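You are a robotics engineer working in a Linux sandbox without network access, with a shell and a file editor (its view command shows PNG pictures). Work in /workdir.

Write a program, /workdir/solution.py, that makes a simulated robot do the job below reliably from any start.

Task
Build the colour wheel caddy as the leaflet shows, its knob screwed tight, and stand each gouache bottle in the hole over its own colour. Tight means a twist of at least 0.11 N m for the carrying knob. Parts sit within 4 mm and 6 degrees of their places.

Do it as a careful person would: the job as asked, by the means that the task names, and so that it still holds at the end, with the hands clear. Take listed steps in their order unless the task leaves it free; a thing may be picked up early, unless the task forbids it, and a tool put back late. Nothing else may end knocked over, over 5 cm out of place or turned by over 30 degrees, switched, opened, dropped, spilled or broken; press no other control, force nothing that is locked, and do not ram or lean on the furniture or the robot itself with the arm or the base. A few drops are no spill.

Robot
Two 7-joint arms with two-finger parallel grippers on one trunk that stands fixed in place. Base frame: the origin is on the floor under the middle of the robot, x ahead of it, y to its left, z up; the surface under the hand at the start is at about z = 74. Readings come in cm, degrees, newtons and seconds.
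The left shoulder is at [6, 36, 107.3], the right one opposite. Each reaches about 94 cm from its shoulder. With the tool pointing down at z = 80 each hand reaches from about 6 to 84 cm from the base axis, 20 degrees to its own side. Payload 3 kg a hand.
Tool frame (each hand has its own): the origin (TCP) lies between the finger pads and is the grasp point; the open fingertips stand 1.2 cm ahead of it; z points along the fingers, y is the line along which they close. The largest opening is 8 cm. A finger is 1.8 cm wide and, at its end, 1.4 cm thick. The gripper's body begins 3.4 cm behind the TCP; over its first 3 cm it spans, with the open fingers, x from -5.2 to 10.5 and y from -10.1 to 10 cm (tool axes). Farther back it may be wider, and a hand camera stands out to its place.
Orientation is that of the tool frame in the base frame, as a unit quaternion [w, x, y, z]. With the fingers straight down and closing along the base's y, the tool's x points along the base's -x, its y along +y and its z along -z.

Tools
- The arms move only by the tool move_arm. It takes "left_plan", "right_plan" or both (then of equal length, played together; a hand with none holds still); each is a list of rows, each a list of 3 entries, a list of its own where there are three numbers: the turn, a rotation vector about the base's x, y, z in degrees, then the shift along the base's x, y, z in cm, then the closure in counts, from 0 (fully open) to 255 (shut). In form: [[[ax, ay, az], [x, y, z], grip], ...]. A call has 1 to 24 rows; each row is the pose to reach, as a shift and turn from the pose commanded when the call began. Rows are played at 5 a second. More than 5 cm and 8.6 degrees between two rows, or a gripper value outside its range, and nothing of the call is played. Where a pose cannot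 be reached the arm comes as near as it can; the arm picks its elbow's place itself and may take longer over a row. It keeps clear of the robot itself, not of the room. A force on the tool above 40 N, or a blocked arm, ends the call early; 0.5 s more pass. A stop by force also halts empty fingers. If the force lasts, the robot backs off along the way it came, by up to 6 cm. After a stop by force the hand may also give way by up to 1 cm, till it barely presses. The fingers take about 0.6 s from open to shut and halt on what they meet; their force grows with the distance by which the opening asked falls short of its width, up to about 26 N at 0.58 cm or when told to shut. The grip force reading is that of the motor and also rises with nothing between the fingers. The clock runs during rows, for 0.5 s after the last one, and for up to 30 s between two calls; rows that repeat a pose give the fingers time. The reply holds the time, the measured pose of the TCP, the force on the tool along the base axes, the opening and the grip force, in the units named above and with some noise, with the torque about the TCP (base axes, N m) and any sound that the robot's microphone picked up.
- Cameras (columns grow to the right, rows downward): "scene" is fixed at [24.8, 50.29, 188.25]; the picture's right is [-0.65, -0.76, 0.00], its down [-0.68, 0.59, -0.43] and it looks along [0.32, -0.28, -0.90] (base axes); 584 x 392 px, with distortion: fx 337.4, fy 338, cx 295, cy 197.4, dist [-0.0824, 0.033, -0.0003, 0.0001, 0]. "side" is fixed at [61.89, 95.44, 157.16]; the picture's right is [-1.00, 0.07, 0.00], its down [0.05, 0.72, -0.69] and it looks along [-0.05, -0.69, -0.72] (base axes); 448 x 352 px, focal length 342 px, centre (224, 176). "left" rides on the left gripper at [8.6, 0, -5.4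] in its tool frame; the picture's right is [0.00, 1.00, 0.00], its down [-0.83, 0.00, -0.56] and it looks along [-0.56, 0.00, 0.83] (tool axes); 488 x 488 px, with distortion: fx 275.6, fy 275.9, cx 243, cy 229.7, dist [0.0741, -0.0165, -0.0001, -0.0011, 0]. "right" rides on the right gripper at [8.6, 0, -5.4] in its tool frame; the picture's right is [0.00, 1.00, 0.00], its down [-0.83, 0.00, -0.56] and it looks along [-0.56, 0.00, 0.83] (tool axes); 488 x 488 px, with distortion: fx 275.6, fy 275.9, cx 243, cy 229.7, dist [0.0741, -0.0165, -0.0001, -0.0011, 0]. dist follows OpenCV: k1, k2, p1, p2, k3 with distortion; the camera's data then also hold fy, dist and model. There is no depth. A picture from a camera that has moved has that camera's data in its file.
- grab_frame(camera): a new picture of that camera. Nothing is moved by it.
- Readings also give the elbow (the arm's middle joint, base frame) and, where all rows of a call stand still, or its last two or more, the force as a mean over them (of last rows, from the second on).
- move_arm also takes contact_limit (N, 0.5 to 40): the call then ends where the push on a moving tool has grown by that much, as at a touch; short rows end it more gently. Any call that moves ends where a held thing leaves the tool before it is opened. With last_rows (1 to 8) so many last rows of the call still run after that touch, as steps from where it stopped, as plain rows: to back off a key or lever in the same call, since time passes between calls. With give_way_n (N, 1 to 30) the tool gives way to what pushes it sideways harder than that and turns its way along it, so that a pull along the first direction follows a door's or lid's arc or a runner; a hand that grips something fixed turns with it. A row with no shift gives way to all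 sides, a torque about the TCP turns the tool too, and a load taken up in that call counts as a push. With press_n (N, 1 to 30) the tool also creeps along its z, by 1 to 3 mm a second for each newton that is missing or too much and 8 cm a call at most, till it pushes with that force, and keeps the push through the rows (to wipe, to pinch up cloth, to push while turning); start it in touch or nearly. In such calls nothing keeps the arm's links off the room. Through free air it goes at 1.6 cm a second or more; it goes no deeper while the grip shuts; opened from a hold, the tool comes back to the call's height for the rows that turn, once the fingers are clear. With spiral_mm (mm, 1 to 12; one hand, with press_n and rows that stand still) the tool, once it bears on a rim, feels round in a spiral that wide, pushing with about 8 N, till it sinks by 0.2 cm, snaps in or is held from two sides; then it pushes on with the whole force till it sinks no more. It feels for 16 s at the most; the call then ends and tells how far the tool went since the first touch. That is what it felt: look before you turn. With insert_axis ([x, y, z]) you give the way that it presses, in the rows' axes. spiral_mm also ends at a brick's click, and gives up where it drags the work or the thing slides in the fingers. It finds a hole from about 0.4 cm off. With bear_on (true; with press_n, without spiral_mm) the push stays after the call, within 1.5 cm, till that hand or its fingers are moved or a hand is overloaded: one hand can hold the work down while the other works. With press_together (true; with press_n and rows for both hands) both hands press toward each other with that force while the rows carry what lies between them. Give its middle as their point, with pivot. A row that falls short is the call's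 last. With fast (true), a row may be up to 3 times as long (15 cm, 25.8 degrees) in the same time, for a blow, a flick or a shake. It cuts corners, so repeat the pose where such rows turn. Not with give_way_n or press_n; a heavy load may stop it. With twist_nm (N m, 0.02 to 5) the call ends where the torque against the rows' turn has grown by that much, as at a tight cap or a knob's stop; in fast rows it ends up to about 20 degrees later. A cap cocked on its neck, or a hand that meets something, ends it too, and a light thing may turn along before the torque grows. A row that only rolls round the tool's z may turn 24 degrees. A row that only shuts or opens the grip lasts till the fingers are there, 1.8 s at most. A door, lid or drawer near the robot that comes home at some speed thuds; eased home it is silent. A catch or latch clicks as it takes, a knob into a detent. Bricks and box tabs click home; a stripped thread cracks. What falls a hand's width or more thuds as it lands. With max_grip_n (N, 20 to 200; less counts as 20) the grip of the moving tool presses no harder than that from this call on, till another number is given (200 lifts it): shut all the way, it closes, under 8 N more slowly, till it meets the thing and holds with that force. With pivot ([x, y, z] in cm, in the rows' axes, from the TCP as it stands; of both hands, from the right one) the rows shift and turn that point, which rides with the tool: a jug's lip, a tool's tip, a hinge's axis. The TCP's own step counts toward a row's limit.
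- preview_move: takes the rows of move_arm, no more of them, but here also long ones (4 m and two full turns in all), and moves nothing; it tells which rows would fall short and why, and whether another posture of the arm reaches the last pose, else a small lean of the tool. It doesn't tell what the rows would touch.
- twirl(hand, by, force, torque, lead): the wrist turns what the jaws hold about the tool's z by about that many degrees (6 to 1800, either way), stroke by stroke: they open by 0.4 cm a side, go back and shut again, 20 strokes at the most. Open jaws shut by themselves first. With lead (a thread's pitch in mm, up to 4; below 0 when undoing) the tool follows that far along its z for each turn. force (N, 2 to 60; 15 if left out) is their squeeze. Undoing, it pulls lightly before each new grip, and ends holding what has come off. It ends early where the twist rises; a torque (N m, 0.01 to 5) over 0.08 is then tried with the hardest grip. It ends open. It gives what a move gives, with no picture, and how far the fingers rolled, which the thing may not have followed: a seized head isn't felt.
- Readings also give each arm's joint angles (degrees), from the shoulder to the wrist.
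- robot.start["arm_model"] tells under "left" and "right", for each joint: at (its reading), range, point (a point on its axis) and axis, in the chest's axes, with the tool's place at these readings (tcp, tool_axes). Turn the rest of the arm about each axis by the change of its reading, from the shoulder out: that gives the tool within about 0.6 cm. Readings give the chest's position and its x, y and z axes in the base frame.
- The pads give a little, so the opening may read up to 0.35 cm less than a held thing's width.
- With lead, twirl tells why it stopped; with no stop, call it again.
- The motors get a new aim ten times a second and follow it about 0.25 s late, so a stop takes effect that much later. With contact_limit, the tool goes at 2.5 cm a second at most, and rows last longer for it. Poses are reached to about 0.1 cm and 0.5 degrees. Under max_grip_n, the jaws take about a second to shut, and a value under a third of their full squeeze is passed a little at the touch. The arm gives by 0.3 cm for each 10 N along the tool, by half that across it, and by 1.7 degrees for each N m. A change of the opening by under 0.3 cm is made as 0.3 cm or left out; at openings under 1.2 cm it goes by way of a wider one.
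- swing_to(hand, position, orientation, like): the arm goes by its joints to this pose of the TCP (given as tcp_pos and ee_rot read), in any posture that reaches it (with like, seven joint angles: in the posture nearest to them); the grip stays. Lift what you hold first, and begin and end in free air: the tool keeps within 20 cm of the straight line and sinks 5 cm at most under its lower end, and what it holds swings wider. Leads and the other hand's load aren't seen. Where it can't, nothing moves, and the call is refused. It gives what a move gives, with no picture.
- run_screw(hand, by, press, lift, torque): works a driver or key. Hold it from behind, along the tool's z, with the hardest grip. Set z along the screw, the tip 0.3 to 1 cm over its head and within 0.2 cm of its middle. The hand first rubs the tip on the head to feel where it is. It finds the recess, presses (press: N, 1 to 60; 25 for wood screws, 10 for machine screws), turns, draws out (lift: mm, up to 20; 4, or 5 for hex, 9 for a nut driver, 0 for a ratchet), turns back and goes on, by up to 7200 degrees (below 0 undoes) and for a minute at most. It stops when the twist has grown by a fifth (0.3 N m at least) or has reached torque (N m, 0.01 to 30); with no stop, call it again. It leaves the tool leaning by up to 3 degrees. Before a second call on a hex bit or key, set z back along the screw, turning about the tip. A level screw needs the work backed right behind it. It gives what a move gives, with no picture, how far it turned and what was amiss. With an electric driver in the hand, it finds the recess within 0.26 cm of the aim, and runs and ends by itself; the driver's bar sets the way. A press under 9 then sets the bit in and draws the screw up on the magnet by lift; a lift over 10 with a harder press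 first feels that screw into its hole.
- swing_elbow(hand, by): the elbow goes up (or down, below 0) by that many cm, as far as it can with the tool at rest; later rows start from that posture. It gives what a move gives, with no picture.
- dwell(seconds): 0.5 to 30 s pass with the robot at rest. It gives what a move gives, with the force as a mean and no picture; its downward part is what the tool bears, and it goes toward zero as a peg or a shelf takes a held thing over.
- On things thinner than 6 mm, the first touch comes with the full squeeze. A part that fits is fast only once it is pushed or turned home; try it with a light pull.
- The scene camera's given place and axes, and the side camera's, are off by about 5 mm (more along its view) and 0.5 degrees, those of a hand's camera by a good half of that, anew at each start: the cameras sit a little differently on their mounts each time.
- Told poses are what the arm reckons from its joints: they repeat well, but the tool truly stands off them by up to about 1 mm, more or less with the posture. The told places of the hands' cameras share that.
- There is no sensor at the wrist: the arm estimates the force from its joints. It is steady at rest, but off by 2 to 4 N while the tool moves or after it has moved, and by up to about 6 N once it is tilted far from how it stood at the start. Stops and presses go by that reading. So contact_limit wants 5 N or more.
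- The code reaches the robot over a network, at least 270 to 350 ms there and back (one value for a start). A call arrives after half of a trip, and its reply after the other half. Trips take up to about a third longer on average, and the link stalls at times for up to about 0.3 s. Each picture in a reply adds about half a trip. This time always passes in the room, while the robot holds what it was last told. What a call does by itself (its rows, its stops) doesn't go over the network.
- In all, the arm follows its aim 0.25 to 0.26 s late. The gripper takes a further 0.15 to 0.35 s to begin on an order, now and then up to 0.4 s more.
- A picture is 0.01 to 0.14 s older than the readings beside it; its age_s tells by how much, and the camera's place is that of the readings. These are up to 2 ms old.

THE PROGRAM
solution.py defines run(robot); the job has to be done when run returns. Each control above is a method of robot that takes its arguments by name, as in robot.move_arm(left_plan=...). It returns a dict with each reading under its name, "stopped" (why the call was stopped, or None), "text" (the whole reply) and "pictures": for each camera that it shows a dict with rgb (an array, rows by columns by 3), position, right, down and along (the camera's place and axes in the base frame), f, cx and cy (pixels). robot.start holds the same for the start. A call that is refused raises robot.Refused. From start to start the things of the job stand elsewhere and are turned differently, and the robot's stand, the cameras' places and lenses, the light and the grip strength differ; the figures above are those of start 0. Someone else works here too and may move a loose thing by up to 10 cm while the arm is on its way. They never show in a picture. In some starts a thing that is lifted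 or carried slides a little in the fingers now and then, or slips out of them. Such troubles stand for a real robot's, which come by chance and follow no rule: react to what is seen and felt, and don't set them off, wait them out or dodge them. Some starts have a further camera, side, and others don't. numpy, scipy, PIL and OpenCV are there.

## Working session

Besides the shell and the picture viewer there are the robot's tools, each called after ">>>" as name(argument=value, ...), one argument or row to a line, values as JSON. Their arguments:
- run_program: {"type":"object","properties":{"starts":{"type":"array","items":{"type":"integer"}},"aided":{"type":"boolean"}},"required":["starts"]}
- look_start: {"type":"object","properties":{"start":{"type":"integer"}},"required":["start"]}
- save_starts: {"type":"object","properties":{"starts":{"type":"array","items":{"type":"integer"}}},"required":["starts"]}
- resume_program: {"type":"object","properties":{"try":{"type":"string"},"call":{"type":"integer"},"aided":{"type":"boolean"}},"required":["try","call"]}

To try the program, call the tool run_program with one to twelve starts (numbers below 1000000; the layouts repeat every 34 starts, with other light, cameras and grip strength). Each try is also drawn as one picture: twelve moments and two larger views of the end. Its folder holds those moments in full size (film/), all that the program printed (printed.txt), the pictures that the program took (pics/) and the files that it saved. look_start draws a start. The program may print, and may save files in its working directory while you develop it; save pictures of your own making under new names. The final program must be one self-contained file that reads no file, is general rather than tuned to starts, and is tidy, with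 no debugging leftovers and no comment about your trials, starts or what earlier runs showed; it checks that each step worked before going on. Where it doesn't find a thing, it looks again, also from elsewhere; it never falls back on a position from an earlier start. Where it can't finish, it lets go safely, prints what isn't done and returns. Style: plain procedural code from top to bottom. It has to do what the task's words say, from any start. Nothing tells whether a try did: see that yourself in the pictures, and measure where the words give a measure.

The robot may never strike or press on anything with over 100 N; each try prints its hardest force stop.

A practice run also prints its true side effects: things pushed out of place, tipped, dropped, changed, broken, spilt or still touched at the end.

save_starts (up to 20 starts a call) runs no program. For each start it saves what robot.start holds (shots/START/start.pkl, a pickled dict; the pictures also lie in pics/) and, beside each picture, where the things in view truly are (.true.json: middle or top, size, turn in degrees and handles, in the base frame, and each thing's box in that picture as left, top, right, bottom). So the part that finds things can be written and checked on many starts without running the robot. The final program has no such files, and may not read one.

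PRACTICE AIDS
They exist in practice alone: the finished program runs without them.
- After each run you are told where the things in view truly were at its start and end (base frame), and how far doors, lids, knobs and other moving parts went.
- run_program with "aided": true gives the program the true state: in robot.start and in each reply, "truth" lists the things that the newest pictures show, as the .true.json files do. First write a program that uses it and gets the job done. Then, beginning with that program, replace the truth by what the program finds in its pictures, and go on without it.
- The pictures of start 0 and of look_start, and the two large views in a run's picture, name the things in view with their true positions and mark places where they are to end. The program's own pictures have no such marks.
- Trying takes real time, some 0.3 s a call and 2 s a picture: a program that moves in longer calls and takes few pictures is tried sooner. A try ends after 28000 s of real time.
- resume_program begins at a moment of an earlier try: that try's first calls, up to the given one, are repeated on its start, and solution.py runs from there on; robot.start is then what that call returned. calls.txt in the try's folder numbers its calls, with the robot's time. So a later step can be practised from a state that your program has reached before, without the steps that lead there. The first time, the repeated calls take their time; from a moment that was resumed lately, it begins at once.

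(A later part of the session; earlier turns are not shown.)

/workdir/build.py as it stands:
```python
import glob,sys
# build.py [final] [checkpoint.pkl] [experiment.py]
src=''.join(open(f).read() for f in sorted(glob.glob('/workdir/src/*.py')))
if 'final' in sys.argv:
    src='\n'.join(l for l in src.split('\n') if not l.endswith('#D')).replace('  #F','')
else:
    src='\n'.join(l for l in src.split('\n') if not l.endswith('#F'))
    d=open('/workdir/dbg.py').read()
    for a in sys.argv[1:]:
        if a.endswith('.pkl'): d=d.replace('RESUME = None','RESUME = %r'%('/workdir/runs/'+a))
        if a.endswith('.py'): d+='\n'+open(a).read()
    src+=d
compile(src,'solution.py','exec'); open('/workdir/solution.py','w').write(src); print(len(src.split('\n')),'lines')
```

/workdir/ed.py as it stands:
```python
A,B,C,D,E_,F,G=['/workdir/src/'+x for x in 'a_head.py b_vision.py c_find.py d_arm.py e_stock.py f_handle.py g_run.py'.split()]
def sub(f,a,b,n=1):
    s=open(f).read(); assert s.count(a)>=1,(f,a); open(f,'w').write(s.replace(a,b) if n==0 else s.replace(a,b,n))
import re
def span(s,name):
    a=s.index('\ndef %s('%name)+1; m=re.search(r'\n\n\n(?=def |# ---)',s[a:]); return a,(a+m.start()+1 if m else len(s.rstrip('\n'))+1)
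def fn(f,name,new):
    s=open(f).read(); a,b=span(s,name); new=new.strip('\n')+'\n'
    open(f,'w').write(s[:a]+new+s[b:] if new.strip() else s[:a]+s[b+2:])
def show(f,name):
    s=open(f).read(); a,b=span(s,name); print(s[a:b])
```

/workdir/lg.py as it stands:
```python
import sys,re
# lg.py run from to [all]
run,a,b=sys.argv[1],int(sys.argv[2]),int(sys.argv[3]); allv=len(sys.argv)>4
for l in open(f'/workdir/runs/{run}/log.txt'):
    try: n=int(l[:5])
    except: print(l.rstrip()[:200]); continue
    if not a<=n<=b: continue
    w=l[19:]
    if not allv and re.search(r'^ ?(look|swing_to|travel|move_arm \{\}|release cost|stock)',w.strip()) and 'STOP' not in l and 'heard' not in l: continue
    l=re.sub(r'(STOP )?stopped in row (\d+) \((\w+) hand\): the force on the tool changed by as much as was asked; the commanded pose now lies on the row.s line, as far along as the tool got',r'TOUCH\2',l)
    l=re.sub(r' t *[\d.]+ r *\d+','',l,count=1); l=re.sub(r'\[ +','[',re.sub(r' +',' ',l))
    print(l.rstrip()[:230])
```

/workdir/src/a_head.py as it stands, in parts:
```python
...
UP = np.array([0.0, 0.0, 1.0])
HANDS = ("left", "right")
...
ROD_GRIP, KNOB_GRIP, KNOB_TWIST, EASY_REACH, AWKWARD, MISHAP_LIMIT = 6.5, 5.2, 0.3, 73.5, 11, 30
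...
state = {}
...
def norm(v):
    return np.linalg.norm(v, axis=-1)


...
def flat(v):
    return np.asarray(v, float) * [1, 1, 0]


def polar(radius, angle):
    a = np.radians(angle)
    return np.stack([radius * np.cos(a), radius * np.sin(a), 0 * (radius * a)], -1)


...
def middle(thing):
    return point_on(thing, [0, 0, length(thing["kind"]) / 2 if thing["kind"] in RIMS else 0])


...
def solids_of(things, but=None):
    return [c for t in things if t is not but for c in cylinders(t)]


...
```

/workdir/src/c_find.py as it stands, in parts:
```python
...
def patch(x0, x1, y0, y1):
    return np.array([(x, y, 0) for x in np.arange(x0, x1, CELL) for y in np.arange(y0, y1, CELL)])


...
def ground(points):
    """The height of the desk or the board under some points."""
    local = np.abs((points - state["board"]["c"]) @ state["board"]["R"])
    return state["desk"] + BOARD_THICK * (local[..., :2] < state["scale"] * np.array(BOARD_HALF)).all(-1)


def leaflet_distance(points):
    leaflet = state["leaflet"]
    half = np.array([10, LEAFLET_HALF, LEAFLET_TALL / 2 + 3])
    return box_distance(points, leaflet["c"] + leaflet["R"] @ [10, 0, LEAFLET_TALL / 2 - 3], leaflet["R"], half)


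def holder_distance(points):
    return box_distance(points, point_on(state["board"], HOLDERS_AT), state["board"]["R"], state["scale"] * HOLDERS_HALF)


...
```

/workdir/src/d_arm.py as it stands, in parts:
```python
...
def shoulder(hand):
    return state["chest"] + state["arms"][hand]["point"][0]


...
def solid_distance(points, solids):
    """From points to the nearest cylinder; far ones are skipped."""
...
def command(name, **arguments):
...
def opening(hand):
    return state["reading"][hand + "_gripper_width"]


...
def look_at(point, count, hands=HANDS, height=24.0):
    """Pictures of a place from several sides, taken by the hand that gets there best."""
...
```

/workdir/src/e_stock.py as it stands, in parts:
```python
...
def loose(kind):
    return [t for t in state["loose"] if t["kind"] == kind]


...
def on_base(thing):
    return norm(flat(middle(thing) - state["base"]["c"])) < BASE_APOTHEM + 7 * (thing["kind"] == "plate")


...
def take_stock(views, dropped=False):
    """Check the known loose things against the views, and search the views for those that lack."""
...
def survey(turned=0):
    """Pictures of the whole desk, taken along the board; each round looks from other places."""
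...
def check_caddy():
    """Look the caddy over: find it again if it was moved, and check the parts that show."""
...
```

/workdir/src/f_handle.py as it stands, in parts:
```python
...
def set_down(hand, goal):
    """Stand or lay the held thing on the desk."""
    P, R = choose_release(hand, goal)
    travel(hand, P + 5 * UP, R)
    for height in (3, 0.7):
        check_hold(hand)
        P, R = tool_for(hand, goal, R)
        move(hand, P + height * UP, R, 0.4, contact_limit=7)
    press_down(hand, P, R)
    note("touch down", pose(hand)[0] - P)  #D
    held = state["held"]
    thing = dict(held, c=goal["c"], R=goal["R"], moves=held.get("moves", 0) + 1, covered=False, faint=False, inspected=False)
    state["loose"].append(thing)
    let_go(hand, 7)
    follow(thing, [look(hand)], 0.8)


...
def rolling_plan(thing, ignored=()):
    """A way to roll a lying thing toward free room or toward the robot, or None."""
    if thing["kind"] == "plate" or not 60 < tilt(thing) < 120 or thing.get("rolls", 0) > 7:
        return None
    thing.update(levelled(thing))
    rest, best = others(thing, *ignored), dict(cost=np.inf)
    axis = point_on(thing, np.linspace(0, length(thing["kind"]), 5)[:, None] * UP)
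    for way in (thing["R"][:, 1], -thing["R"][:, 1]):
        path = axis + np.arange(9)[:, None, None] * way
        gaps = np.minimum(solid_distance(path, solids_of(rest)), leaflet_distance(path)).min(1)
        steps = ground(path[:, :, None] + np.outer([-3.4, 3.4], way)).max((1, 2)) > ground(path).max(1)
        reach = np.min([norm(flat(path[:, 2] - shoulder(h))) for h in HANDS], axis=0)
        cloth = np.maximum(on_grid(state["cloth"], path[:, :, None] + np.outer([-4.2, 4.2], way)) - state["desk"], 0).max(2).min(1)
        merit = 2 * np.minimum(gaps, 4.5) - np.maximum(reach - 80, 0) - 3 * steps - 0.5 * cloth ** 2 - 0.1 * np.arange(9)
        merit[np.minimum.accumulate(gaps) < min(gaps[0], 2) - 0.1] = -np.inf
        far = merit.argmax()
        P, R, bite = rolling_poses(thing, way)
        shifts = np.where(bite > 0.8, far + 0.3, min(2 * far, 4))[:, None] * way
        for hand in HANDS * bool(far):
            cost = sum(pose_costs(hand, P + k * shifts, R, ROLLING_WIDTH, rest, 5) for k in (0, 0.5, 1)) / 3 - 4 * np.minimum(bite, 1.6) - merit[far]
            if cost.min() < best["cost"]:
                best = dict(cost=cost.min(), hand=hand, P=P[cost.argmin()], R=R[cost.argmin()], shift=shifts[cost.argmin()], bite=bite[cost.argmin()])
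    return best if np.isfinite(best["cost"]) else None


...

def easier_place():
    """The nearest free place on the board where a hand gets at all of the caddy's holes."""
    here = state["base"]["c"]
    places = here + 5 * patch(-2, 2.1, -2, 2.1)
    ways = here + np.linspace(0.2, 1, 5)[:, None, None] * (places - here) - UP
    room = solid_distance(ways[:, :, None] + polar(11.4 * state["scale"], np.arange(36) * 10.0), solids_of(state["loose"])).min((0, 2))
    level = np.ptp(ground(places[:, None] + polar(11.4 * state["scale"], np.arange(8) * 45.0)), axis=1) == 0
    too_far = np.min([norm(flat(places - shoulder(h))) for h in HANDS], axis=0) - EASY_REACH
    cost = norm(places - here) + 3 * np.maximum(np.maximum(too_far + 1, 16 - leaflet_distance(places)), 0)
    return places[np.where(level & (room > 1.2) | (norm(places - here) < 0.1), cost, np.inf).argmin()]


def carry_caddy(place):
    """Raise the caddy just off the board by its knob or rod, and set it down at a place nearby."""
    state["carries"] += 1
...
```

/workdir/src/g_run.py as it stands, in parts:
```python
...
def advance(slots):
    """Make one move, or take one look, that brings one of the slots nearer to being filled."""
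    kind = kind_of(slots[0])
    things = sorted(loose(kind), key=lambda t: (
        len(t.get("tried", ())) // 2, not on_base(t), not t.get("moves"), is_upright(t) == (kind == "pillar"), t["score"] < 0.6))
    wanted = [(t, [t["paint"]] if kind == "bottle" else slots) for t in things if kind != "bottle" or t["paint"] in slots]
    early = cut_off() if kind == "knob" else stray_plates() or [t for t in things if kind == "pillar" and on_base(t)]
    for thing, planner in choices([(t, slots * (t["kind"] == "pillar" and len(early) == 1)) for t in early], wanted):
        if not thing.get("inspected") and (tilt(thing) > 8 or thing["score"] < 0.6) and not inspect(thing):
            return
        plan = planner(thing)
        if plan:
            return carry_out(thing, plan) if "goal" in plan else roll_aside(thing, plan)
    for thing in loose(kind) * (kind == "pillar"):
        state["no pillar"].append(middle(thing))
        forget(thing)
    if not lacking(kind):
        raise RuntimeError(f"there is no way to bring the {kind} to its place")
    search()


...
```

>>> run_program(
  starts=[137,138,139,149,150,153,154],
  aided=true,
)

```text
start 137: the program ran to its end; ended at 3405 s after 1604 calls; force stops 0; side effects: none; picture: runs/036_start137/film.png
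truly, at the start (base frame, cm): colour wheel base middle [72.5, 5.0, 79.3], turned 90.0 degrees; spacer pillar middle [67.5, 38.0, 77.3], turned -137.0 degrees; spacer pillar middle [52.1, 31.2, 76.7], turned -10.0 degrees; spacer pillar middle [55.7, 28.0, 76.7], turned -76.0 degrees; spacer pillar middle [53.2, -2.9, 76.7], turned -78.0 degrees; guide plate middle [82.5, 28.6, 75.6], turned 162.0 degrees; red gouache bottle middle [86.8, -35.3, 79.5], turned -137.0 degrees; orange gouache bottle middle [86.8, -1.9, 79.5], turned 78.0 degrees; yellow gouache bottle middle [68.8, -36.9, 79.5], turned 35.0 degrees; green gouache bottle middle [75.8, -29.8, 79.5], turned 58.0 degrees; teal gouache bottle middle [67.5, -28.4, 79.5], turned -121.0 degrees; blue gouache bottle middle [72.8, -13.3, 79.5], turned 80.0 degrees; purple gouache bottle middle [83.8, -23.1, 79.5], turned -110.0 degrees; pink gouache bottle middle [73.0, -22.7, 79.5], turned 104.0 degrees; carrying knob middle [49.6, -22.5, 75.5], turned 121.0 degrees; caddy project board middle [74.0, 1.2, 74.8], turned -96.0 degrees
truly, at the end (base frame, cm): colour wheel base middle [72.3, 5.6, 79.3], turned 92.0 degrees; spacer pillar middle [74.6, 8.0, 78.7], turned 76.0 degrees; spacer pillar middle [69.8, 7.9, 78.7], turned 177.0 degrees; spacer pillar middle [70.0, 3.1, 78.7], turned -140.0 degrees; spacer pillar middle [74.8, 3.3, 78.7], turned -54.0 degrees; guide plate middle [72.3, 5.6, 81.8], turned 2.0 degrees; red gouache bottle middle [65.5, 5.3, 80.8], turned -106.0 degrees; orange gouache bottle middle [67.6, 0.6, 80.8], turned 96.0 degrees; yellow gouache bottle middle [72.5, -1.2, 80.8], turned -95.0 degrees; green gouache bottle middle [77.2, 0.9, 80.8], turned 114.0 degrees; teal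 gouache bottle middle [79.0, 5.8, 80.8], turned 85.0 degrees; blue gouache bottle middle [76.9, 10.5, 80.8], turned 37.0 degrees; purple gouache bottle middle [72.1, 12.3, 80.8], turned -148.0 degrees; pink gouache bottle middle [67.3, 10.2, 80.8], turned 137.0 degrees; carrying knob middle [72.3, 5.6, 86.1], turned -126.0 degrees
The caddy is built and filled.
built 14 calls 1604 real 4392

start 138: the program ran to its end; ended at 3532 s after 1610 calls; force stops 0; side effects: none; picture: runs/036_start138/film.png
truly, at the start (base frame, cm): colour wheel base middle [64.7, 4.7, 79.1], turned 89.0 degrees; spacer pillar middle [49.2, 42.1, 77.2], turned -1.0 degrees; spacer pillar middle [46.7, 29.3, 76.7], turned 66.0 degrees; spacer pillar middle [47.1, 35.5, 76.7], turned -150.0 degrees; spacer pillar middle [46.7, 0.5, 76.7], turned -66.0 degrees; guide plate middle [68.3, 44.9, 75.7], turned -108.0 degrees; red gouache bottle middle [64.3, -12.8, 79.3], turned -65.0 degrees; orange gouache bottle middle [79.8, 1.9, 79.3], turned -33.0 degrees; yellow gouache bottle middle [89.1, -25.0, 75.6], turned -86.0 degrees; green gouache bottle middle [81.2, -12.1, 79.3], turned -81.0 degrees; teal gouache bottle middle [70.7, -28.6, 78.7], turned 22.0 degrees; blue gouache bottle middle [80.0, 9.5, 79.3], turned 170.0 degrees; purple gouache bottle middle [76.4, -14.8, 79.3], turned 167.0 degrees; pink gouache bottle middle [83.4, -28.1, 78.7], turned -87.0 degrees; carrying knob middle [57.0, -34.8, 75.6], turned -161.0 degrees; painted t-shirt middle [74.4, -41.7, 77.3], its own corners (two of the hem, then the upper outer ends) [[73.5, -33.8, 74.2], [74.8, -40.9, 74.2], [64.9, -47.2, 74.2], [81.8, -35.7, 74.2]], the middle of its top edge [72.7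, -50.1, 74.6], 20% lying open
truly, at the end (base frame, cm): colour wheel base middle [64.6, 4.7, 79.1], turned 89.0 degrees; spacer pillar middle [66.9, 6.9, 78.5], turned 13.0 degrees; spacer pillar middle [62.5, 6.9, 78.5], turned -147.0 degrees; spacer pillar middle [66.8, 2.4, 78.5], turned 179.0 degrees; spacer pillar middle [62.4, 2.5, 78.5], turned -102.0 degrees; guide plate middle [64.6, 4.6, 81.4], turned -90.0 degrees; red gouache bottle middle [58.3, 4.7, 80.5], turned 162.0 degrees; orange gouache bottle middle [60.1, 0.2, 80.5], turned 94.0 degrees; yellow gouache bottle middle [64.6, -1.6, 80.5], turned -28.0 degrees; green gouache bottle middle [69.1, 0.1, 80.5], turned -66.0 degrees; teal gouache bottle middle [70.9, 4.6, 80.5], turned 21.0 degrees; blue gouache bottle middle [69.2, 9.0, 80.5], turned 109.0 degrees; purple gouache bottle middle [64.7, 10.9, 80.5], turned -157.0 degrees; pink gouache bottle middle [60.2, 9.1, 80.5], turned -56.0 degrees; carrying knob middle [64.6, 4.7, 85.4], turned 51.0 degrees
The caddy is built and filled.
built 14 calls 1610 real 4625

start 139: the program ran to its end; ended at 2586 s after 1261 calls; force stops 0; side effects: caddy guide was dropped, not set down; caddy green was dropped, not set down; picture: runs/036_start139/film.png
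truly, at the start (base frame, cm): colour wheel base middle [69.0, 5.4, 80.0], turned -91.0 degrees; spacer pillar middle [57.9, 46.4, 77.3], turned 157.0 degrees; spacer pillar middle [54.9, 35.8, 77.9], turned 1.0 degrees; spacer pillar middle [62.9, 45.3, 77.9], turned -111.0 degrees; spacer pillar middle [49.4, 9.9, 77.3], turned -25.0 degrees; guide plate middle [75.0, 27.6, 76.2], turned 100.0 degrees; red gouache bottle middle [72.7, -32.9, 80.1], turned -31.0 degrees; orange gouache bottle middle [84.2, 3.9, 80.1], turned 119.0 degrees; yellow gouache bottle middle [73.6, -27.3, 80.1], turned -165.0 degrees; green gouache bottle middle [66.2, -33.2, 80.1], turned -105.0 degrees; teal gouache bottle middle [65.7, -27.3, 80.1], turned 116.0 degrees; blue gouache bottle middle [85.9, -7.6, 80.1], turned -162.0 degrees; purple gouache bottle middle [79.8, -27.8, 80.1], turned -167.0 degrees; pink gouache bottle middle [82.5, -34.3, 80.1], turned -63.0 degrees; carrying knob middle [53.0, -16.0, 76.6], turned 122.0 degrees; caddy project board middle [71.0, 5.4, 75.4], turned -91.0 degrees
truly, at the end (base frame, cm): colour wheel base middle [69.1, 5.5, 80.0], turned -90.0 degrees; spacer pillar middle [71.5, 7.8, 79.3], turned 17.0 degrees; spacer pillar middle [66.7, 7.9, 79.3], turned 147.0 degrees; spacer pillar middle [71.5, 3.1, 79.3], turned 160.0 degrees; spacer pillar middle [66.7, 3.1, 79.3], turned -56.0 degrees; guide plate middle [69.0, 5.5, 82.4], turned 179.0 degrees; red gouache bottle middle [75.8, 5.4, 81.4], turned -21.0 degrees; orange gouache bottle middle [73.8, 10.2, 81.4], turned 74.0 degrees; yellow gouache bottle middle [69.1, 12.3, 81.4], turned -87.0 degrees; green gouache bottle middle [64.2, 10.3, 81.4], turned -31.0 degrees; teal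 gouache bottle middle [62.2, 5.5, 81.4], turned 145.0 degrees; blue gouache bottle middle [64.2, 0.7, 81.4], turned -137.0 degrees; purple gouache bottle middle [69.0, -1.3, 81.4], turned -138.0 degrees; pink gouache bottle middle [73.8, 0.6, 81.4], turned 51.0 degrees; carrying knob middle [69.1, 5.5, 86.8], turned 107.0 degrees
The caddy is built and filled.
built 14 calls 1261 real 3174

start 149: the program ran to its end; ended at 2233 s after 921 calls; force stops 0; side effects: none; picture: runs/036_start149/film.png
truly, at the start (base frame, cm): colour wheel base middle [62.7, -6.1, 78.5], turned -77.0 degrees; spacer pillar middle [53.6, 37.0, 76.0], turned 83.0 degrees; spacer pillar middle [48.3, 19.7, 76.0], turned 140.0 degrees; spacer pillar middle [44.2, 11.4, 76.0], turned -167.0 degrees; spacer pillar middle [43.7, -21.2, 76.0], turned 115.0 degrees; guide plate middle [68.7, 26.5, 74.9], turned -119.0 degrees; red gouache bottle middle [64.9, -38.8, 78.7], turned -98.0 degrees; orange gouache bottle middle [78.3, -21.4, 78.7], turned 165.0 degrees; yellow gouache bottle middle [58.1, -27.1, 78.7], turned -97.0 degrees; green gouache bottle middle [71.9, -39.3, 78.7], turned -160.0 degrees; teal gouache bottle middle [85.5, -39.0, 74.8], turned 85.0 degrees; blue gouache bottle middle [63.6, -23.4, 78.7], turned -21.0 degrees; purple gouache bottle middle [78.4, -45.1, 78.7], turned 117.0 degrees; pink gouache bottle middle [62.3, -46.7, 78.7], turned 69.0 degrees; carrying knob middle [52.6, -42.5, 75.4], turned -93.0 degrees; caddy project board middle [64.3, -8.2, 74.1], turned -93.0 degrees
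truly, at the end (base frame, cm): colour wheel base middle [62.6, -6.3, 78.5], turned -77.0 degrees; spacer pillar middle [59.8, -4.6, 77.9], turned -129.0 degrees; spacer pillar middle [60.8, -9.2, 77.9], turned 53.0 degrees; spacer pillar middle [64.3, -3.5, 77.9], turned -54.0 degrees; spacer pillar middle [70.8, -14.0, 74.6], turned -29.0 degrees; guide plate middle [38.0, 10.0, 74.3], turned -90.0 degrees; red gouache bottle middle [64.9, -38.8, 78.7], turned -98.0 degrees; orange gouache bottle middle [40.0, -11.9, 78.1], turned -144.0 degrees; yellow gouache bottle middle [58.1, -27.1, 78.7], turned -97.0 degrees; green gouache bottle middle [71.9, -39.3, 78.7], turned -160.0 degrees; teal gouache bottle middle [85.5, -39.0, 74.8], turned 85.0 degrees; blue gouache bottle middle [63.6, -23.4, 78.7], turned -21.0 degrees; purple gouache bottle middle [78.4, -45.1, 78.7], turned 117.0 degrees; pink gouache bottle middle [62.3, -46.7, 78.7], turned 69.0 degrees; carrying knob middle [52.6, -42.2, 75.4], turned -103.0 degrees
Not done: pillar 4, plate, knob, green, yellow, orange, red, pink, purple, blue, teal, the knob's tightening
built 3 calls 921 real 3072

start 150: the program ran to its end; ended at 2949 s after 1364 calls; force stops 1, the hardest at 56 N; side effects: caddy guide was dropped, not set down; caddy green was dropped, not set down; picture: runs/036_start150/film.png
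truly, at the start (base frame, cm): colour wheel base middle [71.2, -6.8, 78.3], turned -91.0 degrees; spacer pillar middle [49.1, 25.9, 75.8], turned 148.0 degrees; spacer pillar middle [55.8, 18.6, 75.8], turned 27.0 degrees; spacer pillar middle [65.2, 29.4, 76.4], turned -114.0 degrees; spacer pillar middle [49.4, 0.4, 75.8], turned 101.0 degrees; guide plate middle [79.8, 21.9, 74.8], turned 0.0 degrees; red gouache bottle middle [67.6, -37.2, 78.5], turned -15.0 degrees; orange gouache bottle middle [85.4, -28.3, 78.5], turned -72.0 degrees; yellow gouache bottle middle [72.9, -37.7, 78.5], turned 8.0 degrees; green gouache bottle middle [72.4, -43.8, 78.5], turned 76.0 degrees; teal gouache bottle middle [67.9, -24.9, 78.5], turned -91.0 degrees; blue gouache bottle middle [88.7, -22.7, 78.5], turned -136.0 degrees; purple gouache bottle middle [69.2, -30.8, 78.5], turned 165.0 degrees; pink gouache bottle middle [88.1, -39.5, 78.5], turned -77.0 degrees; carrying knob middle [52.6, -24.1, 74.7], turned 76.0 degrees; caddy project board middle [73.1, -6.9, 74.0], turned -91.0 degrees
truly, at the end (base frame, cm): colour wheel base middle [71.3, -6.8, 78.3], turned -91.0 degrees; spacer pillar middle [69.0, -4.5, 77.7], turned -48.0 degrees; spacer pillar middle [73.6, -4.6, 77.7], turned 142.0 degrees; spacer pillar middle [73.5, -9.1, 77.7], turned -29.0 degrees; spacer pillar middle [68.9, -9.1, 77.7], turned 51.0 degrees; guide plate middle [71.3, -6.9, 80.7], turned -91.0 degrees; red gouache bottle middle [77.7, -6.9, 79.7], turned 72.0 degrees; orange gouache bottle middle [75.9, -2.3, 79.7], turned -149.0 degrees; yellow gouache bottle middle [71.3, -0.3, 79.7], turned -21.0 degrees; green gouache bottle middle [66.7, -2.2, 79.7], turned -123.0 degrees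; teal gouache bottle middle [64.7, -6.8, 79.7], turned -69.0 degrees; blue gouache bottle middle [66.6, -11.4, 79.7], turned -122.0 degrees; purple gouache bottle middle [71.2, -13.4, 79.7], turned -164.0 degrees; pink gouache bottle middle [75.8, -11.6, 79.7], turned 46.0 degrees; carrying knob middle [71.3, -6.8, 84.8], turned 145.0 degrees
The caddy is built and filled.
built 14 calls 1364 real 3818

start 153: the program ran to its end; ended at 3228 s after 1543 calls; force stops 0; side effects: none; picture: runs/036_start153/film.png
truly, at the start (base frame, cm): colour wheel base middle [67.4, 0.3, 79.9], turned -92.0 degrees; spacer pillar middle [55.3, 35.4, 77.9], turned 178.0 degrees; spacer pillar middle [63.2, 31.5, 77.9], turned -172.0 degrees; spacer pillar middle [49.1, 21.5, 77.3], turned -71.0 degrees; spacer pillar middle [54.8, 15.5, 77.9], turned -138.0 degrees; guide plate middle [76.5, 26.0, 76.3], turned 178.0 degrees; red gouache bottle middle [91.6, -26.7, 76.2], turned -92.0 degrees; orange gouache bottle middle [74.3, -20.6, 80.0], turned -158.0 degrees; yellow gouache bottle middle [63.5, -25.1, 80.0], turned -92.0 degrees; green gouache bottle middle [78.2, -45.5, 76.6], turned -180.0 degrees; teal gouache bottle middle [65.5, -32.3, 80.0], turned -92.0 degrees; blue gouache bottle middle [83.9, -8.4, 80.0], turned 122.0 degrees; purple gouache bottle middle [76.1, -27.8, 80.0], turned 124.0 degrees; pink gouache bottle middle [91.3, -34.5, 76.2], turned -93.0 degrees; carrying knob middle [57.2, -25.8, 76.8], turned -36.0 degrees; caddy project board middle [69.3, 0.3, 75.5], turned -92.0 degrees
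truly, at the end (base frame, cm): colour wheel base middle [67.3, 0.2, 79.9], turned -92.0 degrees; spacer pillar middle [65.1, 2.6, 79.2], turned -38.0 degrees; spacer pillar middle [69.7, 2.4, 79.3], turned -129.0 degrees; spacer pillar middle [65.0, -2.1, 79.3], turned -148.0 degrees; spacer pillar middle [69.6, -2.2, 79.3], turned -141.0 degrees; guide plate middle [67.3, 0.1, 82.2], turned 88.0 degrees; red gouache bottle middle [73.9, -0.1, 81.3], turned -144.0 degrees; orange gouache bottle middle [72.2, 4.6, 81.3], turned 133.0 degrees; yellow gouache bottle middle [67.5, 6.8, 81.3], turned 34.0 degrees; green gouache bottle middle [62.8, 5.0, 81.3], turned -42.0 degrees; teal gouache bottle middle [60.7, 0.4, 81.3], turned -38.0 degrees; blue gouache bottle middle [62.5, -4.3, 81.3], turned 140.0 degrees; purple gouache bottle middle [67.1, -6.4, 81.3], turned 146.0 degrees; pink gouache bottle middle [71.8, -4.6, 81.3], turned -116.0 degrees; carrying knob middle [67.3, 0.2, 86.4], turned 86.0 degrees
The caddy is built and filled.
built 14 calls 1543 real 4152

start 154: the program ran to its end; ended at 3202 s after 1507 calls; force stops 0; side effects: none; picture: runs/036_start154/film.png
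truly, at the start (base frame, cm): colour wheel base middle [73.7, 9.8, 79.3], turned 70.0 degrees; spacer pillar middle [44.4, 34.3, 76.9], turned 41.0 degrees; spacer pillar middle [52.4, 32.5, 76.9], turned -15.0 degrees; spacer pillar middle [48.1, 22.2, 76.9], turned -105.0 degrees; spacer pillar middle [54.2, 0.9, 77.4], turned -137.0 degrees; guide plate middle [69.8, 34.2, 75.8], turned 90.0 degrees; red gouache bottle middle [74.0, -22.0, 79.5], turned -82.0 degrees; orange gouache bottle middle [80.1, -8.8, 79.5], turned 164.0 degrees; yellow gouache bottle middle [66.5, -41.9, 75.7], turned -2.0 degrees; green gouache bottle middle [91.3, -35.5, 75.7], turned 87.0 degrees; teal gouache bottle middle [64.8, -29.4, 79.5], turned -93.0 degrees; blue gouache bottle middle [65.3, -11.4, 79.5], turned 159.0 degrees; purple gouache bottle middle [80.5, -27.6, 79.5], turned 95.0 degrees; pink gouache bottle middle [74.9, -28.8, 79.5], turned -98.0 degrees; carrying knob middle [58.0, -21.5, 76.3], turned -66.0 degrees; caddy project board middle [69.6, 2.4, 75.1], turned -91.0 degrees
truly, at the end (base frame, cm): colour wheel base middle [72.6, 12.0, 79.3], turned 72.0 degrees; spacer pillar middle [75.5, 13.4, 78.8], turned 101.0 degrees; spacer pillar middle [71.2, 14.8, 78.7], turned 128.0 degrees; spacer pillar middle [69.8, 10.5, 78.7], turned -142.0 degrees; spacer pillar middle [74.1, 9.1, 78.7], turned -110.0 degrees; guide plate middle [72.6, 11.9, 81.7], turned 162.0 degrees; red gouache bottle middle [66.5, 14.0, 80.7], turned -153.0 degrees; orange gouache bottle middle [66.9, 9.0, 80.7], turned 130.0 degrees; yellow gouache bottle middle [70.6, 5.8, 80.7], turned -86.0 degrees; green gouache bottle middle [75.5, 6.1, 80.7], turned 144.0 degrees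; teal gouache bottle middle [78.7, 9.9, 80.7], turned -25.0 degrees; blue gouache bottle middle [78.4, 14.8, 80.7], turned 97.0 degrees; purple gouache bottle middle [74.6, 18.1, 80.7], turned -122.0 degrees; pink gouache bottle middle [69.7, 17.7, 80.7], turned 20.0 degrees; carrying knob middle [72.6, 11.9, 85.8], turned -84.0 degrees
The caddy is built and filled.
built 14 calls 1507 real 4071
```

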